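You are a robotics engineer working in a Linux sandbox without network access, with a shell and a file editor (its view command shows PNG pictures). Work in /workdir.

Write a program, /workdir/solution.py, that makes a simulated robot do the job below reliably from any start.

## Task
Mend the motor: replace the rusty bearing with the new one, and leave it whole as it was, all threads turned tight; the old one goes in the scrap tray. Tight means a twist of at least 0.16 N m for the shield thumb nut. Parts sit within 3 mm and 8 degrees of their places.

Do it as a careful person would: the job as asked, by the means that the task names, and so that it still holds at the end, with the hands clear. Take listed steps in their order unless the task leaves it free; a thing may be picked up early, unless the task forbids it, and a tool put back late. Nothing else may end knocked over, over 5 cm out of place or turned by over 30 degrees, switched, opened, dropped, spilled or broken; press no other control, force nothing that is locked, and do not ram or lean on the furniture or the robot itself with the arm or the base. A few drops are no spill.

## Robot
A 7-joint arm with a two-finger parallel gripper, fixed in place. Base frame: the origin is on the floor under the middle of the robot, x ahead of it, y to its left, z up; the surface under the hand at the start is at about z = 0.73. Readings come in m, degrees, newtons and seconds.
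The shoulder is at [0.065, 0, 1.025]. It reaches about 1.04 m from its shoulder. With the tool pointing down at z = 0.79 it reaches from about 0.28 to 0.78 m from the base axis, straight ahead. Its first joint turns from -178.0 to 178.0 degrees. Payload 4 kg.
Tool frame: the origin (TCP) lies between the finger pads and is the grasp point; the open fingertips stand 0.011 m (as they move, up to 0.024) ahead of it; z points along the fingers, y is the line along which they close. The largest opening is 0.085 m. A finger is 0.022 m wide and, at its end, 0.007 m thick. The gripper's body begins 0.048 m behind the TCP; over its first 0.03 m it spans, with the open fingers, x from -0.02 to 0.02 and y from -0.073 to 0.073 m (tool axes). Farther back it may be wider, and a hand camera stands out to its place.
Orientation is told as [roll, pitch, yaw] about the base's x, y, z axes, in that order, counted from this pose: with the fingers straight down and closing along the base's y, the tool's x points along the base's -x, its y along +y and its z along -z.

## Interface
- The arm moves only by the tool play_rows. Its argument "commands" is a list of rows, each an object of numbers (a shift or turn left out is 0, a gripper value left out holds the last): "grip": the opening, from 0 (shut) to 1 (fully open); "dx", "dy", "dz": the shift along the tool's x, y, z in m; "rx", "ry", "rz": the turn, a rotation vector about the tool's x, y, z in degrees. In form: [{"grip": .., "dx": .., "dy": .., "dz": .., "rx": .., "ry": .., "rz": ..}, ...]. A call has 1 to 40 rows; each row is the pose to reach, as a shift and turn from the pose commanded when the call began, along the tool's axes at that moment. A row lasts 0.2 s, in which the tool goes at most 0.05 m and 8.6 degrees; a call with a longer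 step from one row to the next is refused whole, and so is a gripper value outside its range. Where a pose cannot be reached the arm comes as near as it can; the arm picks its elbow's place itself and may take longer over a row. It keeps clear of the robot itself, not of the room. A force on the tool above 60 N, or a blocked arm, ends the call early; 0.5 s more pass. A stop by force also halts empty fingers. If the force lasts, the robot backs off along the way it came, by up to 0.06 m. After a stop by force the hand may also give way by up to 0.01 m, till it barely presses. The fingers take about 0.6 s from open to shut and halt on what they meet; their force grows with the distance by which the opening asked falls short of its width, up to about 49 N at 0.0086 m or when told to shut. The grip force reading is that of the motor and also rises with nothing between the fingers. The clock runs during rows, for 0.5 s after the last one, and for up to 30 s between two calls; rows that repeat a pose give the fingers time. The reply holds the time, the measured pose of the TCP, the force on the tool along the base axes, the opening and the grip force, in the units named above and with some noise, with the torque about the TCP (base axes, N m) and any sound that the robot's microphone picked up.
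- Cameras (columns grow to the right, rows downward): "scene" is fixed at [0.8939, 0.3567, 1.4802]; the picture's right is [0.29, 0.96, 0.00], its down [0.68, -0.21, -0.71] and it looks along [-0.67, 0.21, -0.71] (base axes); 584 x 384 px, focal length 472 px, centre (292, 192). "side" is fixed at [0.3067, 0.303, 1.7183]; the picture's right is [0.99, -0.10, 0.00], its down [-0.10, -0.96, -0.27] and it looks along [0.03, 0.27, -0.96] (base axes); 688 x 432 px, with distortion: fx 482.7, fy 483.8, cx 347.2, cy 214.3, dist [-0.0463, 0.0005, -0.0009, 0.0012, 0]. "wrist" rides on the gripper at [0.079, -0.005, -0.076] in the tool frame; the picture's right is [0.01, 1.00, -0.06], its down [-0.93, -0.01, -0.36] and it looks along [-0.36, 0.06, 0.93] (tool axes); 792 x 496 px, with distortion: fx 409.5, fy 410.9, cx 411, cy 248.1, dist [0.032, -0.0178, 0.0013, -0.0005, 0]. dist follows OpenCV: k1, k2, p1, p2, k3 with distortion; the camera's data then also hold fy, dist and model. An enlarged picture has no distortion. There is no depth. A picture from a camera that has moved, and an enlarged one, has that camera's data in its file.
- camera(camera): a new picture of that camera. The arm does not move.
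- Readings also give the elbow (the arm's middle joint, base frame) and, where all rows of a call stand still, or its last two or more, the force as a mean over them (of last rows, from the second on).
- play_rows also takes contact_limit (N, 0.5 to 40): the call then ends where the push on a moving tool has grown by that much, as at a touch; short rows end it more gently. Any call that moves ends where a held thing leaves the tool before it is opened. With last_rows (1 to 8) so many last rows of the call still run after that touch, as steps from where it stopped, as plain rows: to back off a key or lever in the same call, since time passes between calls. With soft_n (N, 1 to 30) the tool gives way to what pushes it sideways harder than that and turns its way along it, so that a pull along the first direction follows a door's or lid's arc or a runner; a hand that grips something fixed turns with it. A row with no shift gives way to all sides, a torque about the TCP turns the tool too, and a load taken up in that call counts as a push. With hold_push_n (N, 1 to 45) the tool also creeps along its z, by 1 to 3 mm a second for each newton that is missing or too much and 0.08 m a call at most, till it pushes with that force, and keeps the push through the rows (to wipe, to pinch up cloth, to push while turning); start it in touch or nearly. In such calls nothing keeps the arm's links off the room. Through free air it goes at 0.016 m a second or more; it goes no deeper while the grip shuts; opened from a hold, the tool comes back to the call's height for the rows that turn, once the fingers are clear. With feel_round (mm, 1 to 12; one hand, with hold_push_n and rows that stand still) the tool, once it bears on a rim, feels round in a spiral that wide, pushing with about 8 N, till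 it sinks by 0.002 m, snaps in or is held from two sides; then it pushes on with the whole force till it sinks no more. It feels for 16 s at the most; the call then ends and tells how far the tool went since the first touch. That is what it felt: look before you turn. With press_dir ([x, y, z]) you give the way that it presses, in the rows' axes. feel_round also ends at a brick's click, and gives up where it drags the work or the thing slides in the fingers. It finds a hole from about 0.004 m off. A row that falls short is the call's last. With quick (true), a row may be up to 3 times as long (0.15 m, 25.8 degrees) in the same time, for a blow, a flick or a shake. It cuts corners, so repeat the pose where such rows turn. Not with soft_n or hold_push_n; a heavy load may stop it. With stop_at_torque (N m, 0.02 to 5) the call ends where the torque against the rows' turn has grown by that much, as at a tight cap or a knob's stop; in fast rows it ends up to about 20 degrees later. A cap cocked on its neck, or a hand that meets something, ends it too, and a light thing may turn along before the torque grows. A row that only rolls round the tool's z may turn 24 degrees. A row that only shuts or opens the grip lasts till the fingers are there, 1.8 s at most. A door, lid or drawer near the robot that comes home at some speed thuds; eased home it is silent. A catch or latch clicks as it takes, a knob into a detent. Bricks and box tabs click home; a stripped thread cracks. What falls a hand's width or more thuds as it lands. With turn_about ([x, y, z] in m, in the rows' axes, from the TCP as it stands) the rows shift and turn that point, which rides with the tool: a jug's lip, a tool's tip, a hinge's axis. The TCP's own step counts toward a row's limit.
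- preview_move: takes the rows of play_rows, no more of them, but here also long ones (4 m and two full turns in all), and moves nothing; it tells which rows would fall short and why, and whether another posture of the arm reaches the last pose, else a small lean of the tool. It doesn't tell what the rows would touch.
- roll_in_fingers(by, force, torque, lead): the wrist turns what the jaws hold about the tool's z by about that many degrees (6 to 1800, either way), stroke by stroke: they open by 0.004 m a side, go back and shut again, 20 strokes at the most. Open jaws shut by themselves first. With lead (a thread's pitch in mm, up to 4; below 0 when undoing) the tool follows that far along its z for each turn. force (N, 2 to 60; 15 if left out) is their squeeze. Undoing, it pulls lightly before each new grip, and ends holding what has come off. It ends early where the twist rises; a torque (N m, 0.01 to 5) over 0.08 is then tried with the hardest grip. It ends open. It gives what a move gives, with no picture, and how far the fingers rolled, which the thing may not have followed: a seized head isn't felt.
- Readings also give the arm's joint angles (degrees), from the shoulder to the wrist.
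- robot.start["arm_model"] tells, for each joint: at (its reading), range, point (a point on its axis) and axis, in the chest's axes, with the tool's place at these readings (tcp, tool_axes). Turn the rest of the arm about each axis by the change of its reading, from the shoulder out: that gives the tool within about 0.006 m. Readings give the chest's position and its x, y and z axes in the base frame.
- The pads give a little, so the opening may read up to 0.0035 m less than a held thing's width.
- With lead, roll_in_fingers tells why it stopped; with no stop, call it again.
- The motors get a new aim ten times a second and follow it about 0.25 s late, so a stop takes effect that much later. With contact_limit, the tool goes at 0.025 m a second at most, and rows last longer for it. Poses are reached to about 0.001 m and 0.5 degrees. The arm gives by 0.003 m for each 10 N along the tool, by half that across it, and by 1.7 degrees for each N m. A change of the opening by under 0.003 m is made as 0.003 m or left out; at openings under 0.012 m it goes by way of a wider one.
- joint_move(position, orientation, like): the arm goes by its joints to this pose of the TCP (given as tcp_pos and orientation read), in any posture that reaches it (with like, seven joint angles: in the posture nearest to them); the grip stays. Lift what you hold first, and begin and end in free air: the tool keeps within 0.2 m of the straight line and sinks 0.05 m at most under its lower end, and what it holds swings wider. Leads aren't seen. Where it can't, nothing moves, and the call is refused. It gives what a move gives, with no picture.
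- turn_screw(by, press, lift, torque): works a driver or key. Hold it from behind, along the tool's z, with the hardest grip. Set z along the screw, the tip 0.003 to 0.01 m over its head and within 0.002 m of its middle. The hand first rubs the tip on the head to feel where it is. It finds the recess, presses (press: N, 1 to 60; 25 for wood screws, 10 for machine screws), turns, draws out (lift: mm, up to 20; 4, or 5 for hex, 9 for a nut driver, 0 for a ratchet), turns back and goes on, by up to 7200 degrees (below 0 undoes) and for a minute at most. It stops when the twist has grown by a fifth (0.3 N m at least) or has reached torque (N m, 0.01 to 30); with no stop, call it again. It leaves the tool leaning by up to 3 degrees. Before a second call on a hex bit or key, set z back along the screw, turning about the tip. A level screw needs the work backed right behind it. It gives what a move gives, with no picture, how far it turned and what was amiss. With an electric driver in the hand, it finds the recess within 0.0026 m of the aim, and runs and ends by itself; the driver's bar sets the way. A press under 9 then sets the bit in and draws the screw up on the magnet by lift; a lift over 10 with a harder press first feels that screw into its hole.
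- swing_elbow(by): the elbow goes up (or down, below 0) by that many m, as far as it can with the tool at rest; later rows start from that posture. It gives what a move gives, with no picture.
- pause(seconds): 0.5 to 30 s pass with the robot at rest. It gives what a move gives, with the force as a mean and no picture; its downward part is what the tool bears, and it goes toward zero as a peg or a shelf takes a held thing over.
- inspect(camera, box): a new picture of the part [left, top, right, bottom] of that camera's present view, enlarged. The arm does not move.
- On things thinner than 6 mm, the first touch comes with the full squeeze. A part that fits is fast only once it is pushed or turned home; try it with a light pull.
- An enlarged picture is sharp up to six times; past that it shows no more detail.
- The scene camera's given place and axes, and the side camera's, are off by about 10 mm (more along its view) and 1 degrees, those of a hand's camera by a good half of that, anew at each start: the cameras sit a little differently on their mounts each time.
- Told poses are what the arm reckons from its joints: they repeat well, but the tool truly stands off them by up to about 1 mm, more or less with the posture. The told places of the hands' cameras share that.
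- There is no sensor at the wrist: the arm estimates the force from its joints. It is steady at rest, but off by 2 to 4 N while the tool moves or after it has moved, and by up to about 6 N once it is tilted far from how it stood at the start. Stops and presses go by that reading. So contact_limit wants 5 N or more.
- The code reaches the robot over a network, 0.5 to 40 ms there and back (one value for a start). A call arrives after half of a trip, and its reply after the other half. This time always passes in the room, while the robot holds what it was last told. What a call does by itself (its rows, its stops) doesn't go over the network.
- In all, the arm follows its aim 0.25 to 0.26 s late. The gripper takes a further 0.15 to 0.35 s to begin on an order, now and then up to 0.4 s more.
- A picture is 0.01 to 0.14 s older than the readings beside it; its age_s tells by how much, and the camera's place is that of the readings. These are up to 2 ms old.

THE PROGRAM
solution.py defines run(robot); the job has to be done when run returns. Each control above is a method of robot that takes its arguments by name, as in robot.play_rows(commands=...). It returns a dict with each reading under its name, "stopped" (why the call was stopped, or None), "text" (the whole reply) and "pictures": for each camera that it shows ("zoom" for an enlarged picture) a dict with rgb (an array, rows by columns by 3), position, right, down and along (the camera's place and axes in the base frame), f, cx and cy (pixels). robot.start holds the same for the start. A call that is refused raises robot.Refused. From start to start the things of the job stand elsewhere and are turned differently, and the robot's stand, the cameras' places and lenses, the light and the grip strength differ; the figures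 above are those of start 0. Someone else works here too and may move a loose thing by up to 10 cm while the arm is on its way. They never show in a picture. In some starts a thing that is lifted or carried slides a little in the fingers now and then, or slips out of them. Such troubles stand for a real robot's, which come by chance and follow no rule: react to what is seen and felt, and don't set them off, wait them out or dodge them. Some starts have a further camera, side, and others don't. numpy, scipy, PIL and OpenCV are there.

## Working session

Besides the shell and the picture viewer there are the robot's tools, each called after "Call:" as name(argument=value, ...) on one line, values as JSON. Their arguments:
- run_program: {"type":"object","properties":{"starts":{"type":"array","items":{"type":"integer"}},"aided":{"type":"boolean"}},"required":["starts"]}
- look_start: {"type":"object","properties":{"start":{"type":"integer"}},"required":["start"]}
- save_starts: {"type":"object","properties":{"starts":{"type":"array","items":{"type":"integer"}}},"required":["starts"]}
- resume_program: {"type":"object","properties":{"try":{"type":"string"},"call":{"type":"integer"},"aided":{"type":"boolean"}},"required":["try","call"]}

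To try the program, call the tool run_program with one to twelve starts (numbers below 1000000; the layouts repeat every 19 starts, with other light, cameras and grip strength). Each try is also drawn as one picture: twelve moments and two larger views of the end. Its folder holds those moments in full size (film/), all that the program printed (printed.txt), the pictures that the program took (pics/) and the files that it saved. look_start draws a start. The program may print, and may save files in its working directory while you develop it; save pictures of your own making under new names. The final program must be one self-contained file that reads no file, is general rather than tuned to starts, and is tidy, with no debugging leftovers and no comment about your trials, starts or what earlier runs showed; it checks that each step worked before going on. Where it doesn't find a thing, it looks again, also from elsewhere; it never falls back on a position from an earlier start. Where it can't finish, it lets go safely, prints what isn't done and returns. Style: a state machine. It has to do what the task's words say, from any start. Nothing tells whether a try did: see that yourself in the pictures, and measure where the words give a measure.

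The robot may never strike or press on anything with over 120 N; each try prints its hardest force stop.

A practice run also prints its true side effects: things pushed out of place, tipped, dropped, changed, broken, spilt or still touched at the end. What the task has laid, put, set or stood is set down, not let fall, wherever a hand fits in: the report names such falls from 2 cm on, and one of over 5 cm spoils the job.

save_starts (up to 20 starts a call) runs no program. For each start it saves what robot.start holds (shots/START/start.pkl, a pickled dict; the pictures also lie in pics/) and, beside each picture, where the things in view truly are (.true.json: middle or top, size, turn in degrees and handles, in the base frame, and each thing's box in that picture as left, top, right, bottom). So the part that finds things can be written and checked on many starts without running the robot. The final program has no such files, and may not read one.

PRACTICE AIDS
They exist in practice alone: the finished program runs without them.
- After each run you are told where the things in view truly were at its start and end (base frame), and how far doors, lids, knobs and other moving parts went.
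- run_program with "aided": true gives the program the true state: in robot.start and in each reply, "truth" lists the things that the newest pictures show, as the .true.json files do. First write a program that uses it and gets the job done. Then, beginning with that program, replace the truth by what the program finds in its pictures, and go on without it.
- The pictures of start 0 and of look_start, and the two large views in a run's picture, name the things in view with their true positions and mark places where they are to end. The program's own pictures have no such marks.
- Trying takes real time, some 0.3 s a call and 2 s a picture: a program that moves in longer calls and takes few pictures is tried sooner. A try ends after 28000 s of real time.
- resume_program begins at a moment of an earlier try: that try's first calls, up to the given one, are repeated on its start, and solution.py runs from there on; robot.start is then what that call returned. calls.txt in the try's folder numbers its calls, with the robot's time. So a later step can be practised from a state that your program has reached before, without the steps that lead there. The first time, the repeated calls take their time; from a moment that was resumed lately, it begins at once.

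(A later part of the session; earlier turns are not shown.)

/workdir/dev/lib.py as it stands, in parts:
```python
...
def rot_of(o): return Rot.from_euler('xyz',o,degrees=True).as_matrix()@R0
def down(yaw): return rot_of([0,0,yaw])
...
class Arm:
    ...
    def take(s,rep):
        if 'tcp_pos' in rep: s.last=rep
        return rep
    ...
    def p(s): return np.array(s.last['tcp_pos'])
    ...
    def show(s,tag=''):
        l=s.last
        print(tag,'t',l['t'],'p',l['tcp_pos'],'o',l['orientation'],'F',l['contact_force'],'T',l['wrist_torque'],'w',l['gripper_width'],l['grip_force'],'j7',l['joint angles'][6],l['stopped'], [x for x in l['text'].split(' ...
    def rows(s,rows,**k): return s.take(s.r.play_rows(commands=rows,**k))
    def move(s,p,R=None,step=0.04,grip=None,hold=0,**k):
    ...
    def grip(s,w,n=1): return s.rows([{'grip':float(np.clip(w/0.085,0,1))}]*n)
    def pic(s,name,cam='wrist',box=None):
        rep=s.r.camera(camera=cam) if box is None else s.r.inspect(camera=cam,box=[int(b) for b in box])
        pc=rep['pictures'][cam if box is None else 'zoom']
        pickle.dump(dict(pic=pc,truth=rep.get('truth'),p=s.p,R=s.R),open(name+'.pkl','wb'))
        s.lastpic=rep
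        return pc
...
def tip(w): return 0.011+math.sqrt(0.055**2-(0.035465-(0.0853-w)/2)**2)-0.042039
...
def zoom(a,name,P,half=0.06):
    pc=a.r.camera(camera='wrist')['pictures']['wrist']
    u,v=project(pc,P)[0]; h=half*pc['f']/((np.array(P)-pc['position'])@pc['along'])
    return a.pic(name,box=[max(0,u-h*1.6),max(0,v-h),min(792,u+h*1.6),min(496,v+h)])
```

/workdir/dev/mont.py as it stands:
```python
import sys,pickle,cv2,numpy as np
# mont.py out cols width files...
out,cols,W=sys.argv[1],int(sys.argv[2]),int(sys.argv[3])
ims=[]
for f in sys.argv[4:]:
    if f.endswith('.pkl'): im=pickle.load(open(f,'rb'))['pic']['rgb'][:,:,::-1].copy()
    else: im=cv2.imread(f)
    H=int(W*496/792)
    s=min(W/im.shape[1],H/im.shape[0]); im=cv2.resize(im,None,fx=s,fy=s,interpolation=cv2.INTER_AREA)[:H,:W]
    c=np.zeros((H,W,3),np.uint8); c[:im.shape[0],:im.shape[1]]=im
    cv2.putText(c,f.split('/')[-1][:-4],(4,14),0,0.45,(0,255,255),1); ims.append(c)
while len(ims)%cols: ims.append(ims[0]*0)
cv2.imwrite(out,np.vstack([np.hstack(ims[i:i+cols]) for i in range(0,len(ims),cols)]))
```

Call:
resume_program(try="003_start0", call=62, aided=true)

```text
start 0: the program ran to its end; ended at 345 s after 32 calls; force stops 0; side effects: the hand isn't clear of motor nut1; motor cap was dropped, not set down; motor nut1 was turned back after it was tightened; picture: runs/004_start0/film.png
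truly, at the start (base frame, m): new bearing middle [0.418, 0.512, 0.747], turned 9.0 degrees; motor end shield middle [0.254, 0.585, 0.806], turned 9.0 degrees; motor fan middle [0.253, 0.592, 0.831], turned 9.0 degrees; shield thumb nut middle [0.197, 0.576, 0.81], turned 120.0 degrees; shield thumb nut middle [0.311, 0.595, 0.809], turned -115.0 degrees; shaft cap middle [0.254, 0.585, 0.859], turned 9.0 degrees; motor scrap top [0.533, 0.531, 0.746], turned 9.0 degrees; fan motor middle [0.254, 0.585, 0.802], turned 9.0 degrees; motor job board middle [0.256, 0.576, 0.736], turned 9.0 degrees
truly, at the end (base frame, m): new bearing middle [0.418, 0.512, 0.747], turned 9.0 degrees; motor end shield middle [0.254, 0.585, 0.806], turned 9.0 degrees; motor fan middle [0.028, 0.606, 0.763], turned 9.0 degrees; shield thumb nut middle [0.197, 0.576, 0.81], turned 120.0 degrees; shield thumb nut middle [0.311, 0.594, 0.815], turned -124.0 degrees; shaft cap middle [0.335, 0.668, 0.749], turned 8.0 degrees; rusty bearing middle [0.254, 0.585, 0.805], turned 9.0 degrees; motor scrap top [0.533, 0.531, 0.746], turned 9.0 degrees; fan motor middle [0.254, 0.585, 0.802], turned 9.0 degrees; motor job board middle [0.256, 0.576, 0.736], turned 9.0 degrees; scrap tray middle [0.533, 0.531, 0.753], turned 9.0 degrees; motor leaflet middle [0.227, 0.923, 0.863], turned -2.0 degrees
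t 175.7 p [0.3117, 0.5945, 0.8306] o [0.0, -0.1, 10.1] F [0.3, -0.1, 1.0] T [0.05, 0.12, 0.01] w 0.0316 0.1 j7 105.5 None ['mean force: [0.17, -0.11, 1.01]', 'fingers rolled: -180.0', 'strokes: 2']
    [([0.197, 0.576, 0.81], 120.0, 0), ([0.311, 0.595, 0.811], -115.0, 0)]
roll t 196.7 p [0.3115, 0.5947, 0.8315] o [0.0, -0.3, 10.2] F [-1.3, -1.4, -1.5] T [0.25, -0.09, 0.05] w 0.0316 0.1 j7 106.4 None ['mean force: [-1.29, -1.29, -1.56]', 'fingers rolled: -180.0', 'strokes: 2']
    [([0.197, 0.576, 0.81], 120.0, 0), ([0.311, 0.595, 0.811], 64.0, 0)]
roll t 218.0 p [0.3113, 0.5945, 0.8317] o [0.2, -0.4, 10.0] F [0.0, -0.9, 0.6] T [0.25, -0.09, -0.04] w 0.0316 0.1 j7 106.7 None ['mean force: [0.08, -0.84, 0.44]', 'fingers rolled: -180.0', 'strokes: 2']
    [([0.197, 0.576, 0.81], 120.0, 0), ([0.311, 0.595, 0.812], -118.0, 0)]
roll t 239.0 p [0.3112, 0.5944, 0.8323] o [0.5, -0.6, 10.0] F [-0.6, -0.4, 1.0] T [0.1, -0.06, -0.02] w 0.0313 0.1 j7 106.9 None ['mean force: [-0.65, -0.24, 0.92]', 'fingers rolled: -180.0', 'strokes: 2']
    [([0.197, 0.576, 0.81], 120.0, 0), ([0.311, 0.595, 0.812], 60.0, 0)]
roll t 260.1 p [0.3114, 0.5944, 0.8325] o [0.7, -0.6, 10.1] F [0.2, -1.2, 1.0] T [0.24, -0.02, 0.02] w 0.0313 0.0 j7 107.2 None ['mean force: [0.19, -1.22, 0.82]', 'fingers rolled: -180.0', 'strokes: 2']
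    [([0.197, 0.576, 0.81], 120.0, 0), ([0.311, 0.595, 0.813], -122.0, 0)]
roll t 281.4 p [0.312, 0.5944, 0.833] o [0.9, -0.6, 10.3] F [0.3, 0.2, 2.8] T [0.06, 0.0, 0.07] w 0.0313 0.1 j7 107.6 None ['mean force: [0.25, 0.12, 2.55]', 'fingers rolled: -180.0', 'strokes: 2']
    [([0.197, 0.576, 0.81], 120.0, 0), ([0.311, 0.595, 0.813], 57.0, 0)]
roll t 302.4 p [0.3115, 0.5943, 0.833] o [0.9, -0.3, 10.2] F [-1.1, -0.4, 1.1] T [0.14, -0.2, -0.07] w 0.0313 0.1 j7 107.8 None ['mean force: [-1.2, -0.39, 1.06]', 'fingers rolled: -180.0', 'strokes: 2']
    [([0.197, 0.576, 0.81], 120.0, 0), ([0.311, 0.595, 0.814], -124.0, 0)]
roll t 323.4 p [0.3115, 0.5946, 0.8337] o [1.0, -0.1, 10.6] F [-2.1, 0.4, 1.2] T [0.03, -0.36, 0.02] w 0.0313 0.0 j7 108.5 None ['mean force: [-2.18, 0.45, 1.15]', 'fingers rolled: -180.0', 'strokes: 2']
    [([0.197, 0.576, 0.81], 120.0, 0), ([0.311, 0.595, 0.814], 57.0, 0)]
roll t 344.5 p [0.3112, 0.5946, 0.8338] o [0.9, 0.3, 11.0] F [-1.4, -1.4, 2.4] T [0.23, -0.14, -0.03] w 0.0313 0.0 j7 109.1 None ['mean force: [-1.37, -1.36, 2.34]', 'fingers rolled: -180.0', 'strokes: 2']
    [([0.197, 0.576, 0.81], 120.0, 0), ([0.311, 0.594, 0.815], -124.0, 0)]
```

```bash
cd /workdir/runs/004_start0; head -14 printed.txt | cut -c1-420; tail -3 calls.txt; python3 ../../dev/mont.py /tmp/m.png 2 600 nutopen.pkl $(ls film/* | tail -1); ls film
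```

```text
{'stopped': None, 'text': 'would fall short: row 1 (row 1: joint 4 at its end (1 is at the shoulder); short by 0.125 m and 0.0 degrees; no clear posture reaches the last pose from here)', 'would fall short': 'row 1 (row 1: joint 4 at its end (1 is at the shoulder); short by 0.125 m and 0.0 degrees; no clear posture reaches the last pose from here)', 'truth': [{'name': 'new bearing', 'centre': [0.418, 0.512, 0.747], '
jm t 83.6 p [0.3117, 0.5944, 0.8911] o [0.0, 0.1, -80.6] F [-0.6, -1.1, 1.4] T [0.13, -0.11, 0.04] w 0.0365 0.1 j7 25.0 None []
[0.311  0.5946 0.892 ] [60.4, 55.1, -18.1, 49.2, 15.1, 77.4, 25.0]
jm t 84.5 p [0.3113, 0.5943, 0.8715] o [0.1, 0.1, -80.6] F [0.9, -0.3, 3.3] T [-0.03, 0.1, 0.06] w 0.0365 0.0 j7 24.7 None []
[0.311  0.5946 0.872 ] [60.3, 56.0, -17.9, 51.1, 15.4, 74.7, 24.7]
jm t 88.8 p [0.311, 0.5945, 0.8717] o [-0.1, 0.2, 9.1] F [-1.2, -2.4, -0.6] T [0.32, -0.17, 0.05] w 0.0365 0.1 j7 97.4 None []
[0.311  0.5946 0.872 ] [48.1, 67.5, -64.9, 49.6, 56.8, 87.3, 97.4]
at nut t 91.3 p [0.3108, 0.5943, 0.8291] o [-0.1, 0.1, 9.1] F [-0.2, -0.8, 2.5] T [0.13, 0.0, 0.11] w 0.0365 0.0 j7 95.9 None []
roll t 112.4 p [0.3122, 0.5947, 0.829] o [0.1, 0.0, 9.8] F [-1.5, -0.7, 1.2] T [0.18, -0.21, 0.11] w 0.0316 0.0 j7 99.7 None ['mean force: [-1.58, -0.74, 1.18]', 'fingers rolled: -180.0', 'strokes: 2']
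    [([0.197, 0.576, 0.81], 120.0, 0), ([0.311, 0.595, 0.81], 65.0, 0)]
roll t 133.6 p [0.3118, 0.5946, 0.8293] o [0.1, 0.0, 9.6] F [-0.5, 0.4, 1.8] T [-0.04, -0.09, 0.1] w 0.0316 0.0 j7 102.0 None ['mean force: [-0.42, 0.25, 1.72]', 'fingers rolled: -180.0', 'strokes: 2']
    [([0.197, 0.576, 0.81], 120.0, 0), ([0.311, 0.595, 0.81], -115.0, 0)]
roll t 154.7 p [0.312, 0.5945, 0.8301] o [0.1, 0.1, 10.0] F [-0.3, -0.8, -0.2] T [0.03, -0.04, -0.13] w 0.0316 0.1 j7 104.2 None ['mean force: [-0.29, -0.86, -0.27]', 'fingers rolled: -180.0', 'strokes: 2']
    [([0.197, 0.576, 0.81], 120.0, 0), ([0.311, 0.595, 0.81], 65.0, 0)]
92 344.5 s roll_in_fingers
93 344.6 s camera
94 344.6 s camera
00_0s.png
01_11s.png
02_28s.png
03_43s.png
04_64s.png
05_76s.png
06_112s.png
07_155s.png
08_218s.png
09_260s.png
10_323s.png
11_345s.png
```

View /tmp/m.png

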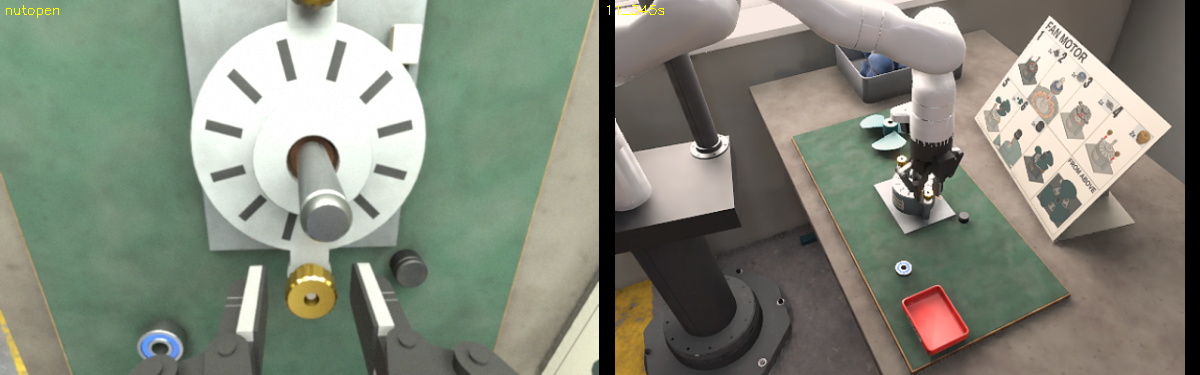

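```bash
cd /workdir; cat >> dev/lib.py <<'EOF'
import time
T0=time.time()
def tr(a,name):
    print('   ',round(time.time()-T0),[(t['centre'],t['yaw'],t['tilt']) for t in a.r.camera(camera='wrist')['truth'] if t['name']==name],round(time.time()-T0))
M=np.array([0.254,0.5853,0.742]); psi=9.3; s=0.9625
Rb=Rot.from_euler('z',psi,degrees=True).as_matrix()
B=lambda x,y,z: M+Rb@[x,y,z]
def jm(a,p,yaw):
    az=math.degrees(math.atan2(p[1],p[0]-0.06)); j=a.last['joint angles']
    like=[az,j[1],0,j[3],0,j[5],(180-az+yaw+180)%360-180]
    a.take(a.r.joint_move(position=[float(x) for x in p],orientation=[0,0,yaw],like=like)); print('jm',a.last['t'],np.round((a.p-p)*1000,1),a.last['orientation'],a.last['joint angles'])
EOF
cat dev/lib.py > solution.py; cat >> solution.py <<'EOF'
def run(robot):
    a=Arm(robot)
    tr(a,'shield thumb nut')
    a.take(robot.roll_in_fingers(by=-1440,force=15,torque=1.0,lead=-1.0)); a.show('roll'); tr(a,'shield thumb nut')
    a.pic('nutend')
    a.rows([{'dz':-0.005*i} for i in range(1,12)]); a.show()
    a.pic('nutheld')
    jm(a,B(0.06,-0.115,0.15),psi-90)
    jm(a,B(0.06,-0.115,0.05),psi-90)
    a.rows([{'dz':0.002*i} for i in range(1,20)],contact_limit=6); a.show('put')
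    a.grip(0.036)
    jm(a,B(0.06,-0.115,0.16),psi-90)
    jm(a,B(0.06*s,0,0.16),psi-90)
    zoom(a,'stud',B(0.06*s,0,0.065),0.02)
    jm(a,B(-0.06*s,0,0.16),psi-180)
    z=0.068*s+tip(0.021)
    a.rows([{'dz':(0.16-z)*i/10} for i in range(1,11)],contact_limit=8); a.show('at nut')
    a.rows([{'rz':20*i} for i in range(1,4)]); a.show()
    tr(a,'shield thumb nut')
    for i in range(12):
        g=0.016/0.085;o=0.029/0.085
        a.rows([{'grip':g}]+[{'rz':-24*i,'dz':-0.001*24*i/360} for i in range(1,6)]+[{'rz':-120,'dz':-0.001/3},{'rz':-120,'dz':-0.001/3,'grip':o}]+[{'rz':-120+24*i,'dz':-0.001/3} for i in range(1,6)]); a.show()
        if i%4==0: tr(a,'shield thumb nut')
    tr(a,'shield thumb nut')
EOF
```

```text
(no output)
```

Call:
resume_program(try="004_start0", call=92, aided=true)

```text
start 0: the program ran to its end; ended at 452 s after 34 calls; force stops 0; side effects: the hand isn't clear of motor shield; motor cap was dropped, not set down; motor nut0 was turned back after it was tightened; picture: runs/005_start0/film.png
truly, at the start (base frame, m): new bearing middle [0.418, 0.512, 0.747], turned 9.0 degrees; motor end shield middle [0.254, 0.585, 0.806], turned 9.0 degrees; motor fan middle [0.253, 0.592, 0.831], turned 9.0 degrees; shield thumb nut middle [0.197, 0.576, 0.81], turned 120.0 degrees; shield thumb nut middle [0.311, 0.595, 0.809], turned -115.0 degrees; shaft cap middle [0.254, 0.585, 0.859], turned 9.0 degrees; motor scrap top [0.533, 0.531, 0.746], turned 9.0 degrees; fan motor middle [0.254, 0.585, 0.802], turned 9.0 degrees; motor job board middle [0.256, 0.576, 0.736], turned 9.0 degrees
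truly, at the end (base frame, m): new bearing middle [0.418, 0.512, 0.747], turned 9.0 degrees; motor end shield middle [0.254, 0.585, 0.806], turned 9.0 degrees; motor fan middle [0.028, 0.606, 0.763], turned 9.0 degrees; shield thumb nut middle [0.197, 0.576, 0.814], turned 114.0 degrees; shield thumb nut middle [0.332, 0.481, 0.75], turned -35.0 degrees; shaft cap middle [0.334, 0.668, 0.749], turned 8.0 degrees; rusty bearing middle [0.254, 0.585, 0.805], turned 9.0 degrees; motor scrap top [0.533, 0.53, 0.746], turned 9.0 degrees; fan motor middle [0.254, 0.585, 0.802], turned 9.0 degrees; motor job board middle [0.256, 0.575, 0.736], turned 9.0 degrees; motor leaflet middle [0.227, 0.923, 0.863], turned -2.0 degrees; scrap tray middle [0.533, 0.53, 0.753], turned 9.0 degrees
 the tool got"]
jm 381.9 [-0.7  0.3  0. ] [0.2, 0.0, -80.6] [59.7, 39.8, -1.5, 76.0, 1.2, 64.1, 38.0]
jm 383.8 [-0.3  0.4 -0.3] [-0.3, 0.0, -80.8] [73.8, 53.9, 18.8, 48.6, -15.6, 79.6, 39.7]
jm 390.2 [-0.3 -0.3 -0.2] [0.0, 0.0, -170.4] [71.2, 45.7, -11.0, 65.4, 8.4, 69.7, -72.3]
at nut t 394.3 p [0.1968, 0.576, 0.832] o [0.0, 0.0, -170.9] F [1.7, 0.2, -0.2] T [-0.03, 0.21, 0.03] w 0.0365 0.0 j7 -73.2 None []
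 t 395.6 p [0.1967, 0.5756, 0.8319] o [0.0, -0.1, 129.4] F [-0.5, -0.6, -0.2] T [0.22, -0.09, 0.08] w 0.0365 0.1 j7 -108.7 None []
    762 [([0.197, 0.576, 0.81], 120.0, 0), ([0.332, 0.481, 0.75], -35.0, 0)] 763
 t 400.9 p [0.1976, 0.5753, 0.8309] o [0.0, 0.1, 129.3] F [-1.0, 1.0, 1.8] T [-0.16, -0.23, 0.01] w 0.0289 0.0 j7 -108.8 None []
    773 [([0.197, 0.576, 0.81], -124.0, 0), ([0.332, 0.481, 0.75], -35.0, 0)] 774
 t 405.6 p [0.197, 0.5761, 0.8318] o [0.1, 0.0, 129.0] F [-0.8, -0.5, 0.3] T [0.09, -0.1, 0.08] w 0.0289 0.1 j7 -109.1 None []
 t 410.5 p [0.1963, 0.5759, 0.8319] o [-0.3, 0.0, 129.2] F [-0.9, -0.4, -0.5] T [0.01, -0.08, 0.07] w 0.0289 0.1 j7 -108.8 None []
 t 415.0 p [0.1976, 0.5756, 0.8323] o [-0.1, 0.0, 128.9] F [1.6, -0.1, 1.5] T [0.04, 0.23, -0.08] w 0.0289 0.0 j7 -109.1 None []
 t 419.4 p [0.1973, 0.5756, 0.8324] o [0.0, -0.3, 129.1] F [-0.2, -1.4, 0.3] T [0.24, 0.05, 0.01] w 0.0289 0.0 j7 -108.7 None []
    813 [([0.197, 0.576, 0.811], -5.0, 0), ([0.332, 0.481, 0.75], -35.0, 0)] 814
 t 424.4 p [0.1977, 0.5762, 0.8335] o [-0.1, 0.0, 129.0] F [-0.3, -0.5, 0.1] T [0.14, 0.02, 0.05] w 0.0289 0.1 j7 -109.1 None []
 t 428.8 p [0.1972, 0.5759, 0.8335] o [0.1, 0.1, 129.0] F [1.2, -0.3, 0.5] T [-0.03, 0.12, -0.01] w 0.0289 0.1 j7 -109.0 None []
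 t 433.5 p [0.1976, 0.5755, 0.8331] o [0.0, -0.1, 129.0] F [0.1, -0.1, 0.8] T [-0.06, 0.03, 0.05] w 0.0289 0.0 j7 -108.7 None []
 t 438.2 p [0.1969, 0.5765, 0.8343] o [-0.1, -0.1, 129.3] F [-1.4, -0.9, 0.6] T [0.19, -0.25, 0.0] w 0.0289 0.1 j7 -108.7 None []
    852 [([0.197, 0.576, 0.813], 115.0, 0), ([0.332, 0.481, 0.75], -35.0, 0)] 853
 t 442.7 p [0.1972, 0.5759, 0.8333] o [0.2, 0.0, 129.1] F [1.3, -0.4, 0.4] T [0.09, 0.05, 0.04] w 0.0289 0.0 j7 -108.7 None []
 t 447.2 p [0.1971, 0.576, 0.8353] o [-0.1, -0.2, 129.1] F [-1.3, -0.4, -0.3] T [0.04, -0.2, -0.03] w 0.0289 0.1 j7 -108.7 None []
 t 451.8 p [0.1972, 0.5755, 0.8352] o [0.1, 0.0, 129.0] F [1.4, -0.1, -0.7] T [0.13, 0.28, -0.04] w 0.0289 0.1 j7 -108.7 None []
    881 [([0.197, 0.576, 0.814], 114.0, 0), ([0.332, 0.481, 0.75], -35.0, 0)] 882
```

```bash
cd /workdir/runs/005_start0; head -20 printed.txt | cut -c1-330;  python3 ../../dev/mont.py /tmp/m.png 2 600 nutheld.pkl stud.pkl; tail -1 calls.txt
```

```text
    669 [([0.197, 0.576, 0.81], 120.0, 0), ([0.311, 0.594, 0.815], -124.0, 0)] 670
roll t 364.2 p [0.3117, 0.5933, 0.8391] o [1.1, -0.6, 60.9] F [0.4, -0.9, 0.1] T [0.17, 0.01, -0.01] w 0.0205 48.6 j7 155.3 it has come off its thread and is still held ['fingers rolled: -230.0', 'strokes: 2', 'stopped: it has come off its thread and is still held']
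    723 [([0.197, 0.576, 0.81], 120.0, 0), ([0.312, 0.594, 0.82], 106.0, 2)] 724
 t 367.0 p [0.3119, 0.5927, 0.8948] o [1.1, -0.6, 60.9] F [-0.2, -1.0, -1.7] T [0.26, 0.03, -0.2] w 0.0205 48.4 j7 157.0 None []
jm 374.2 [-0.2 -0.2  0.1] [0.1, 0.1, -80.6] [49.4, 42.3, -20.3, 76.3, 15.1, 63.9, 28.0]
jm 375.8 [-0.7 -0.5 -0.3] [0.0, 0.3, -80.6] [54.3, 48.8, -10.8, 82.4, 10.4, 49.6, 31.2]
put t 379.2 p [0.3319, 0.4818, 0.7689] o [0.0, 0.3, -80.6] F [0.3, -1.8, 2.0] T [0.28, 0.12, 0.04] w 0.0205 49.0 j7 30.9 stopped in row 15: the force on the tool changed by as much as was asked; the commanded pose now lies on the row's line, as far along as the tool got ["stopped in row 15: the force on the tool changed by as mu
jm 381.9 [-0.7  0.3  0. ] [0.2, 0.0, -80.6] [59.7, 39.8, -1.5, 76.0, 1.2, 64.1, 38.0]
jm 383.8 [-0.3  0.4 -0.3] [-0.3, 0.0, -80.8] [73.8, 53.9, 18.8, 48.6, -15.6, 79.6, 39.7]
jm 390.2 [-0.3 -0.3 -0.2] [0.0, 0.0, -170.4] [71.2, 45.7, -11.0, 65.4, 8.4, 69.7, -72.3]
at nut t 394.3 p [0.1968, 0.576, 0.832] o [0.0, 0.0, -170.9] F [1.7, 0.2, -0.2] T [-0.03, 0.21, 0.03] w 0.0365 0.0 j7 -73.2 None []
 t 395.6 p [0.1967, 0.5756, 0.8319] o [0.0, -0.1, 129.4] F [-0.5, -0.6, -0.2] T [0.22, -0.09, 0.08] w 0.0365 0.1 j7 -108.7 None []
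    762 [([0.197, 0.576, 0.81], 120.0, 0), ([0.332, 0.481, 0.75], -35.0, 0)] 763
 t 400.9 p [0.1976, 0.5753, 0.8309] o [0.0, 0.1, 129.3] F [-1.0, 1.0, 1.8] T [-0.16, -0.23, 0.01] w 0.0289 0.0 j7 -108.8 None []
    773 [([0.197, 0.576, 0.81], -124.0, 0), ([0.332, 0.481, 0.75], -35.0, 0)] 774
 t 405.6 p [0.197, 0.5761, 0.8318] o [0.1, 0.0, 129.0] F [-0.8, -0.5, 0.3] T [0.09, -0.1, 0.08] w 0.0289 0.1 j7 -109.1 None []
 t 410.5 p [0.1963, 0.5759, 0.8319] o [-0.3, 0.0, 129.2] F [-0.9, -0.4, -0.5] T [0.01, -0.08, 0.07] w 0.0289 0.1 j7 -108.8 None []
 t 415.0 p [0.1976, 0.5756, 0.8323] o [-0.1, 0.0, 128.9] F [1.6, -0.1, 1.5] T [0.04, 0.23, -0.08] w 0.0289 0.0 j7 -109.1 None []
 t 419.4 p [0.1973, 0.5756, 0.8324] o [0.0, -0.3, 129.1] F [-0.2, -1.4, 0.3] T [0.24, 0.05, 0.01] w 0.0289 0.0 j7 -108.7 None []
    813 [([0.197, 0.576, 0.811], -5.0, 0), ([0.332, 0.481, 0.75], -35.0, 0)] 814
126 451.9 s camera
```

View /tmp/m.png

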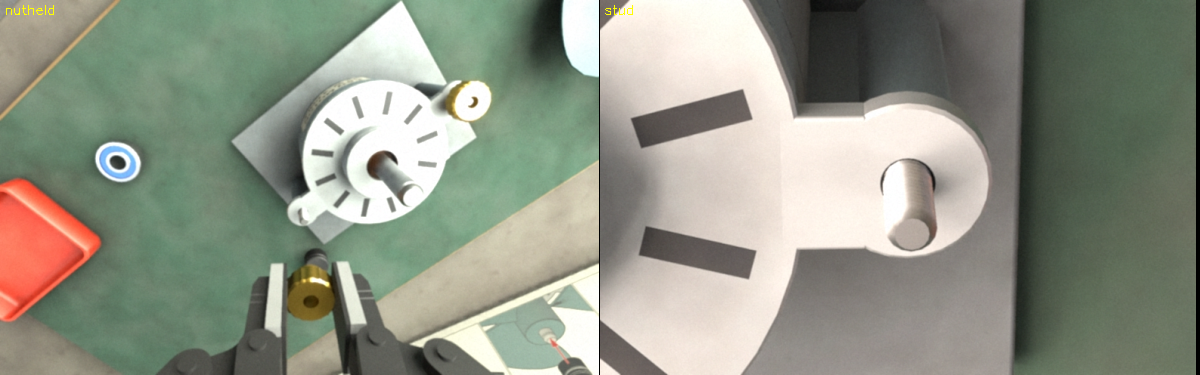

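```bash
cd /workdir
cat >> dev/lib.py <<'EOF'
def line(a,dz,step,**k):
    n=min(40,max(1,math.ceil(abs(dz)/step)))
    return a.rows([{'dz':dz*i/n} for i in range(1,n+1)],**k)
def approach(a,p,R,hs=(0.012,0.006,0.003,0),**k):
    for h in hs:
        a.move(p+[0,0,h],R,**k); print('   err',np.round((a.p-p-[0,0,h])*1000,1),a.last['orientation'])
def views(a,name,P,R,half):
    zoom(a,name,P,half); a.pic(name+'_full')
def stroke(a,sg,g=0.016,**k):
    g=g/0.085;o=0.029/0.085
    a.rows([{'grip':g}]+[{'rz':sg*24*i,'dz':sg*0.001*24*i/360} for i in range(1,6)],**k); a.show('stroke')
    a.rows([{'grip':o}]+[{'rz':-sg*24*i} for i in range(1,6)])
EOF
cat dev/lib.py > solution.py; cat >> solution.py <<'EOF'
def run(robot):
    a=Arm(robot)
    R=down(psi-180)
    a.take(robot.roll_in_fingers(by=-1440,force=15,torque=1.0,lead=-1.0)); a.show('roll')
    line(a,-0.06,0.01)
    jm(a,B(0.06,-0.115,0.16),psi-180)
    a.move(B(0.06,-0.115,0.04),R)
    line(a,0.03,0.002,contact_limit=6); a.show('put')
    a.grip(0.032)
    a.move(B(0.06,-0.115,0.10),R); views(a,'nutdown',B(0.06,-0.115,0.015),R,0.025)
    a.move(B(0.06,-0.115,0.16),R)
    a.move(B(-0.06*s,0,0.16),R); views(a,'nut0',B(-0.06*s,0,0.07),R,0.025)
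    z=0.068*s+tip(0.021)
    approach(a,B(-0.06*s,0,z),R)
    a.rows([{'rz':25*i*0.75} for i in range(1,5)]); a.show()
    for i in range(20):
        g=0.016/0.085;o=0.028/0.085
        a.rows([{'grip':g}]+[{'rz':-24*i,'dz':-0.001*24*i/360} for i in range(1,7)]); 
        if i>=13:
            a.show('turned'); z0=a.p[2]
            a.rows([{'dz':-0.0025}]); a.show('pull')
            if a.p[2]-z0>0.0015: break
            a.rows([{'dz':0.0025},{'dz':0.0025,'grip':o}]+[{'rz':24*i,'dz':0.0025} for i in range(1,7)])
        else: a.rows([{'grip':o}]+[{'rz':24*i} for i in range(1,7)])
    print('strokes',i+1); tr(a,'shield thumb nut')
    line(a,-0.03,0.005); a.show()
    a.move(B(-0.06,-0.115,0.13),R); views(a,'nutheld',a.p-[0,0,0.02],R,0.025)
    a.move(B(-0.06,-0.115,0.04),R)
    line(a,0.03,0.002,contact_limit=6); a.show('put')
    a.grip(0.052)
    a.move(B(-0.06,-0.115,0.17),R)
    a.move(B(0,0,0.17),R); views(a,'shieldon',B(0,0,0.065),R,0.075)
    approach(a,B(0,0,0.064*s+tip(0.04)),R); views(a,'shieldat',B(0.03,0,0.065),R,0.05)
    a.grip(0); a.show('shield')
    line(a,-0.012,0.002); a.show('pull')
    line(a,-0.075,0.005); a.show('pull'); views(a,'shieldheld',a.p+[0.03,0,-0.02],R,0.05)
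    a.move(B(-0.19,-0.105,0.17),R)
    a.move(B(-0.19,-0.105,0.045),R)
    line(a,0.03,0.002,contact_limit=6); a.show('put'); Psh=a.p
    a.grip(0.052)
    a.move(B(-0.19,-0.105,0.17),R); views(a,'shielddown',B(-0.19,-0.105,0.01),R,0.08)
    a.move(B(0,0,0.17),R,grip=0.5); views(a,'old',B(0,0,0.07),R,0.075); zoom(a,'oldz',B(0,0,0.09),0.03)
    a.move(B(0.07,0,0.13),rot_of([0,-35,psi-180])); zoom(a,'oldside',B(0,0,0.07),0.03)
    a.move(B(0.07,0,0.17),R); a.move(B(0,0,0.17),R); tr(a,'rusty bearing'); print(a.lastpic['truth'])
    approach(a,B(0,0,0.073*s+tip(0.032)),R)
    line(a,0.0105*s,0.002,contact_limit=6); a.show('at old')
    a.grip(0); a.show('old')
    for i in range(6):
        a.rows([{'dz':-0.002}]*2); a.show('pull')
    line(a,-0.06,0.005); a.show('pull'); views(a,'oldheld',a.p+[0.0,0,-0.03],R,0.035)
    a.move([0.533,0.531,0.88],R); views(a,'tray',np.array([0.533,0.531,0.75]),R,0.06)
    a.move([0.533,0.531,0.79],R)
    line(a,0.03,0.002,contact_limit=6); a.show('put')
    a.grip(0.042)
    a.move([0.533,0.531,0.86],R); views(a,'tray2',np.array([0.533,0.531,0.75]),R,0.06)
    a.move([0.418,0.512,0.85],R); views(a,'new',np.array([0.418,0.512,0.75]),R,0.025)
    a.move(B(0.1,0,0.17),R); a.move(B(0,0,0.17),R); views(a,'bare',B(0,0,0.07),R,0.075);a.move(B(0.15,-0.1,0.17),R)
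    approach(a,np.array([0.418,0.5118,0.742+0.002+tip(0.03)]),R)
    a.grip(0); a.show('new')
    a.move(B(0.15,-0.1,0.17),R); a.move(B(0,0,0.17),R);  views(a,'newheld',a.p+[0.0,0,-0.03],R,0.035)
    approach(a,B(0,0,0.124*s+0.004+tip(0.03)),R)
    line(a,0.075,0.002,contact_limit=8); a.show('insert'); tr(a,'new bearing')
    for i in range(4):
        a.rows([{'dz':0.002}]*2); a.show('push')
    tr(a,'new bearing')
    a.rows([{'dz':-0.006}])
    a.grip(0.045); a.move(B(0,0,0.17),R,grip=0.62); views(a,'newon',B(0,0,0.07),R,0.075); tr(a,'new bearing')
    a.move(Psh+[0,0,0.14],R); approach(a,Psh,R); a.grip(0); a.show('shield')
    a.move(Psh+[0,0,0.14],R); a.move(B(0,0,0.17),R)
    approach(a,B(0,0,0.124*s+0.004+tip(0.04)),R)
    line(a,0.07,0.002,contact_limit=8); a.show('insert'); tr(a,'motor end shield')
    for i in range(2):
        a.rows([{'dz':0.002}]*2); a.show('push')
    a.rows([{'dz':-0.003}])
    a.grip(0.052); a.move(B(0,0,0.17),R,grip=0.4); views(a,'shieldon2',B(0,0,0.07),R,0.075); tr(a,'motor end shield')
    a.move(B(-0.06,-0.115,0.17),R)
    approach(a,B(-0.06,-0.115,0.007+tip(0.021)),R); tr(a,'shield thumb nut'); a.grip(0); a.show('nut')
    a.move(B(-0.06,-0.115,0.125),R); a.move(B(-0.06*s,0,0.125),R); views(a,'nutover',a.p+[0.0,0,-0.035],R,0.035)
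    approach(a,B(-0.06*s,0,0.074*s+0.007+tip(0.021)),R)
    line(a,0.015,0.001,contact_limit=6); a.show('insert'); tr(a,'shield thumb nut')
    a.rows([{'rz':-20*i} for i in range(1,4)]); a.show(); tr(a,'shield thumb nut')
    for i in range(24):
        stroke(a,1); tr(a,'shield thumb nut')
    stroke(a,1,0); tr(a,'shield thumb nut')
EOF
```

```text
(no output)
```

Call:
resume_program(try="004_start0", call=92, aided=true)

```text
start 0: the program ran to its end; ended at 741 s after 278 calls; force stops 0; side effects: motor nut0 is still touched; motor shield is still touched; motor cap was dropped, not set down; picture: runs/006_start0/film.png
truly, at the start (base frame, m): new bearing middle [0.418, 0.512, 0.747], turned 9.0 degrees; motor end shield middle [0.254, 0.585, 0.806], turned 9.0 degrees; motor fan middle [0.253, 0.592, 0.831], turned 9.0 degrees; shield thumb nut middle [0.197, 0.576, 0.81], turned 120.0 degrees; shield thumb nut middle [0.311, 0.595, 0.809], turned -115.0 degrees; shaft cap middle [0.254, 0.585, 0.859], turned 9.0 degrees; motor scrap top [0.533, 0.531, 0.746], turned 9.0 degrees; fan motor middle [0.254, 0.585, 0.802], turned 9.0 degrees; motor job board middle [0.256, 0.576, 0.736], turned 9.0 degrees
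truly, at the end (base frame, m): new bearing middle [0.287, 0.595, 0.873], turned -9.0 degrees; motor end shield middle [0.285, 0.594, 0.878], turned -166.0 degrees; motor fan middle [0.028, 0.606, 0.763], turned 9.0 degrees; shield thumb nut middle [0.221, 0.591, 0.837], turned -100.0 degrees; shield thumb nut middle [0.332, 0.482, 0.75], turned -125.0 degrees; shaft cap middle [0.335, 0.668, 0.749], turned 8.0 degrees; rusty bearing middle [0.535, 0.532, 0.751], turned 9.0 degrees; motor scrap top [0.534, 0.531, 0.746], turned 9.0 degrees; fan motor middle [0.276, 0.594, 0.814], turned 3.0 degrees; motor job board middle [0.257, 0.576, 0.736], turned 9.0 degrees; motor leaflet middle [0.227, 0.923, 0.863], turned -2.0 degrees; scrap tray middle [0.534, 0.531, 0.753], turned 9.0 degrees; blue shirt middle [-0.251, 0.689, 0.778], its own corners (two of the hem, then the upper outer ends) [[-0.159, 0.712, 0.738], [-0.258, 0.668, 0.736], [-0.192, 0.829, 0.746], [-0.173, 0.641, 0.735]], the middle of its top edge [-0.365, 0.703, 0.739], 12% lying open
.1 j7 -118.3 None []
    737 [([0.205, 0.591, 0.815], -149.0, 0), ([0.332, 0.482, 0.75], -125.0, 0)] 738
stroke t 677.2 p [0.1807, 0.5786, 0.8353] o [0.2, -1.1, 130.3] F [-5.8, -3.0, 1.3] T [0.15, -0.11, -0.01] w 0.0165 0.1 j7 -118.3 None []
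    750 [([0.205, 0.591, 0.815], -179.0, 0), ([0.332, 0.482, 0.75], -125.0, 0)] 751
stroke t 683.3 p [0.1752, 0.5836, 0.8335] o [0.5, -1.5, 131.1] F [-9.2, 3.0, -1.6] T [0.55, 0.17, 0.2] w 0.0159 0.0 j7 -117.7 None []
    762 [([0.206, 0.59, 0.815], 122.0, 0), ([0.332, 0.482, 0.75], -125.0, 0)] 764
stroke t 688.9 p [0.1778, 0.5791, 0.8329] o [0.6, -1.1, 130.3] F [-6.8, -3.0, 0.0] T [0.02, 0.27, 0.03] w 0.0159 0.1 j7 -116.9 None []
    777 [([0.206, 0.59, 0.815], 115.0, 0), ([0.332, 0.482, 0.75], -125.0, 0)] 777
stroke t 695.2 p [0.1796, 0.5789, 0.834] o [0.5, -1.1, 130.3] F [-6.2, -1.5, 1.3] T [-0.05, -0.15, -0.05] w 0.0159 0.1 j7 -116.6 None []
    789 [([0.206, 0.59, 0.815], 117.0, 0), ([0.332, 0.482, 0.75], -125.0, 0)] 790
stroke t 701.5 p [0.18, 0.5793, 0.8337] o [0.2, -1.2, 130.5] F [-6.3, -4.1, 3.4] T [0.31, -0.1, -0.09] w 0.0159 0.0 j7 -116.3 None []
    805 [([0.206, 0.59, 0.815], 85.0, 0), ([0.332, 0.482, 0.75], -125.0, 0)] 806
stroke t 707.9 p [0.1796, 0.5792, 0.8333] o [0.3, -1.2, 130.5] F [-5.4, -1.3, 1.6] T [-0.11, 0.04, -0.08] w 0.0165 0.1 j7 -116.2 None []
    819 [([0.206, 0.59, 0.815], 87.0, 0), ([0.332, 0.482, 0.75], -125.0, 0)] 821
stroke t 714.0 p [0.1793, 0.5799, 0.8326] o [0.6, -1.0, 130.5] F [-7.3, -1.6, 2.5] T [-0.12, -0.12, -0.09] w 0.0159 0.1 j7 -116.2 None []
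    835 [([0.206, 0.59, 0.815], 56.0, 0), ([0.332, 0.482, 0.75], -125.0, 0)] 836
stroke t 720.1 p [0.1794, 0.5803, 0.8332] o [0.2, -1.0, 130.3] F [-7.8, -2.3, 1.3] T [0.12, -0.12, -0.07] w 0.0157 0.1 j7 -116.3 None []
    848 [([0.206, 0.59, 0.815], 23.0, 0), ([0.332, 0.482, 0.75], -125.0, 0)] 849
stroke t 726.1 p [0.18, 0.5791, 0.8324] o [0.3, -1.0, 130.4] F [-5.0, -2.7, 1.8] T [0.05, -0.04, -0.03] w 0.0157 0.0 j7 -116.0 None []
    861 [([0.206, 0.59, 0.815], 8.0, 0), ([0.332, 0.482, 0.75], -125.0, 0)] 862
stroke t 732.1 p [0.1792, 0.5801, 0.832] o [0.2, -1.0, 130.6] F [-6.9, -2.3, 3.0] T [0.04, -0.13, -0.1] w 0.0157 0.0 j7 -116.0 None []
    874 [([0.206, 0.589, 0.815], -8.0, 0), ([0.332, 0.482, 0.75], -125.0, 0)] 875
stroke t 738.1 p [0.1846, 0.5785, 0.8298] o [0.1, -0.6, 130.5] F [-0.1, -1.1, 0.9] T [0.23, -0.02, -0.04] w 0.0 38.5 j7 -115.9 None []
    885 [([0.222, 0.591, 0.837], -100.0, 10), ([0.332, 0.482, 0.75], -125.0, 0)] 886
```

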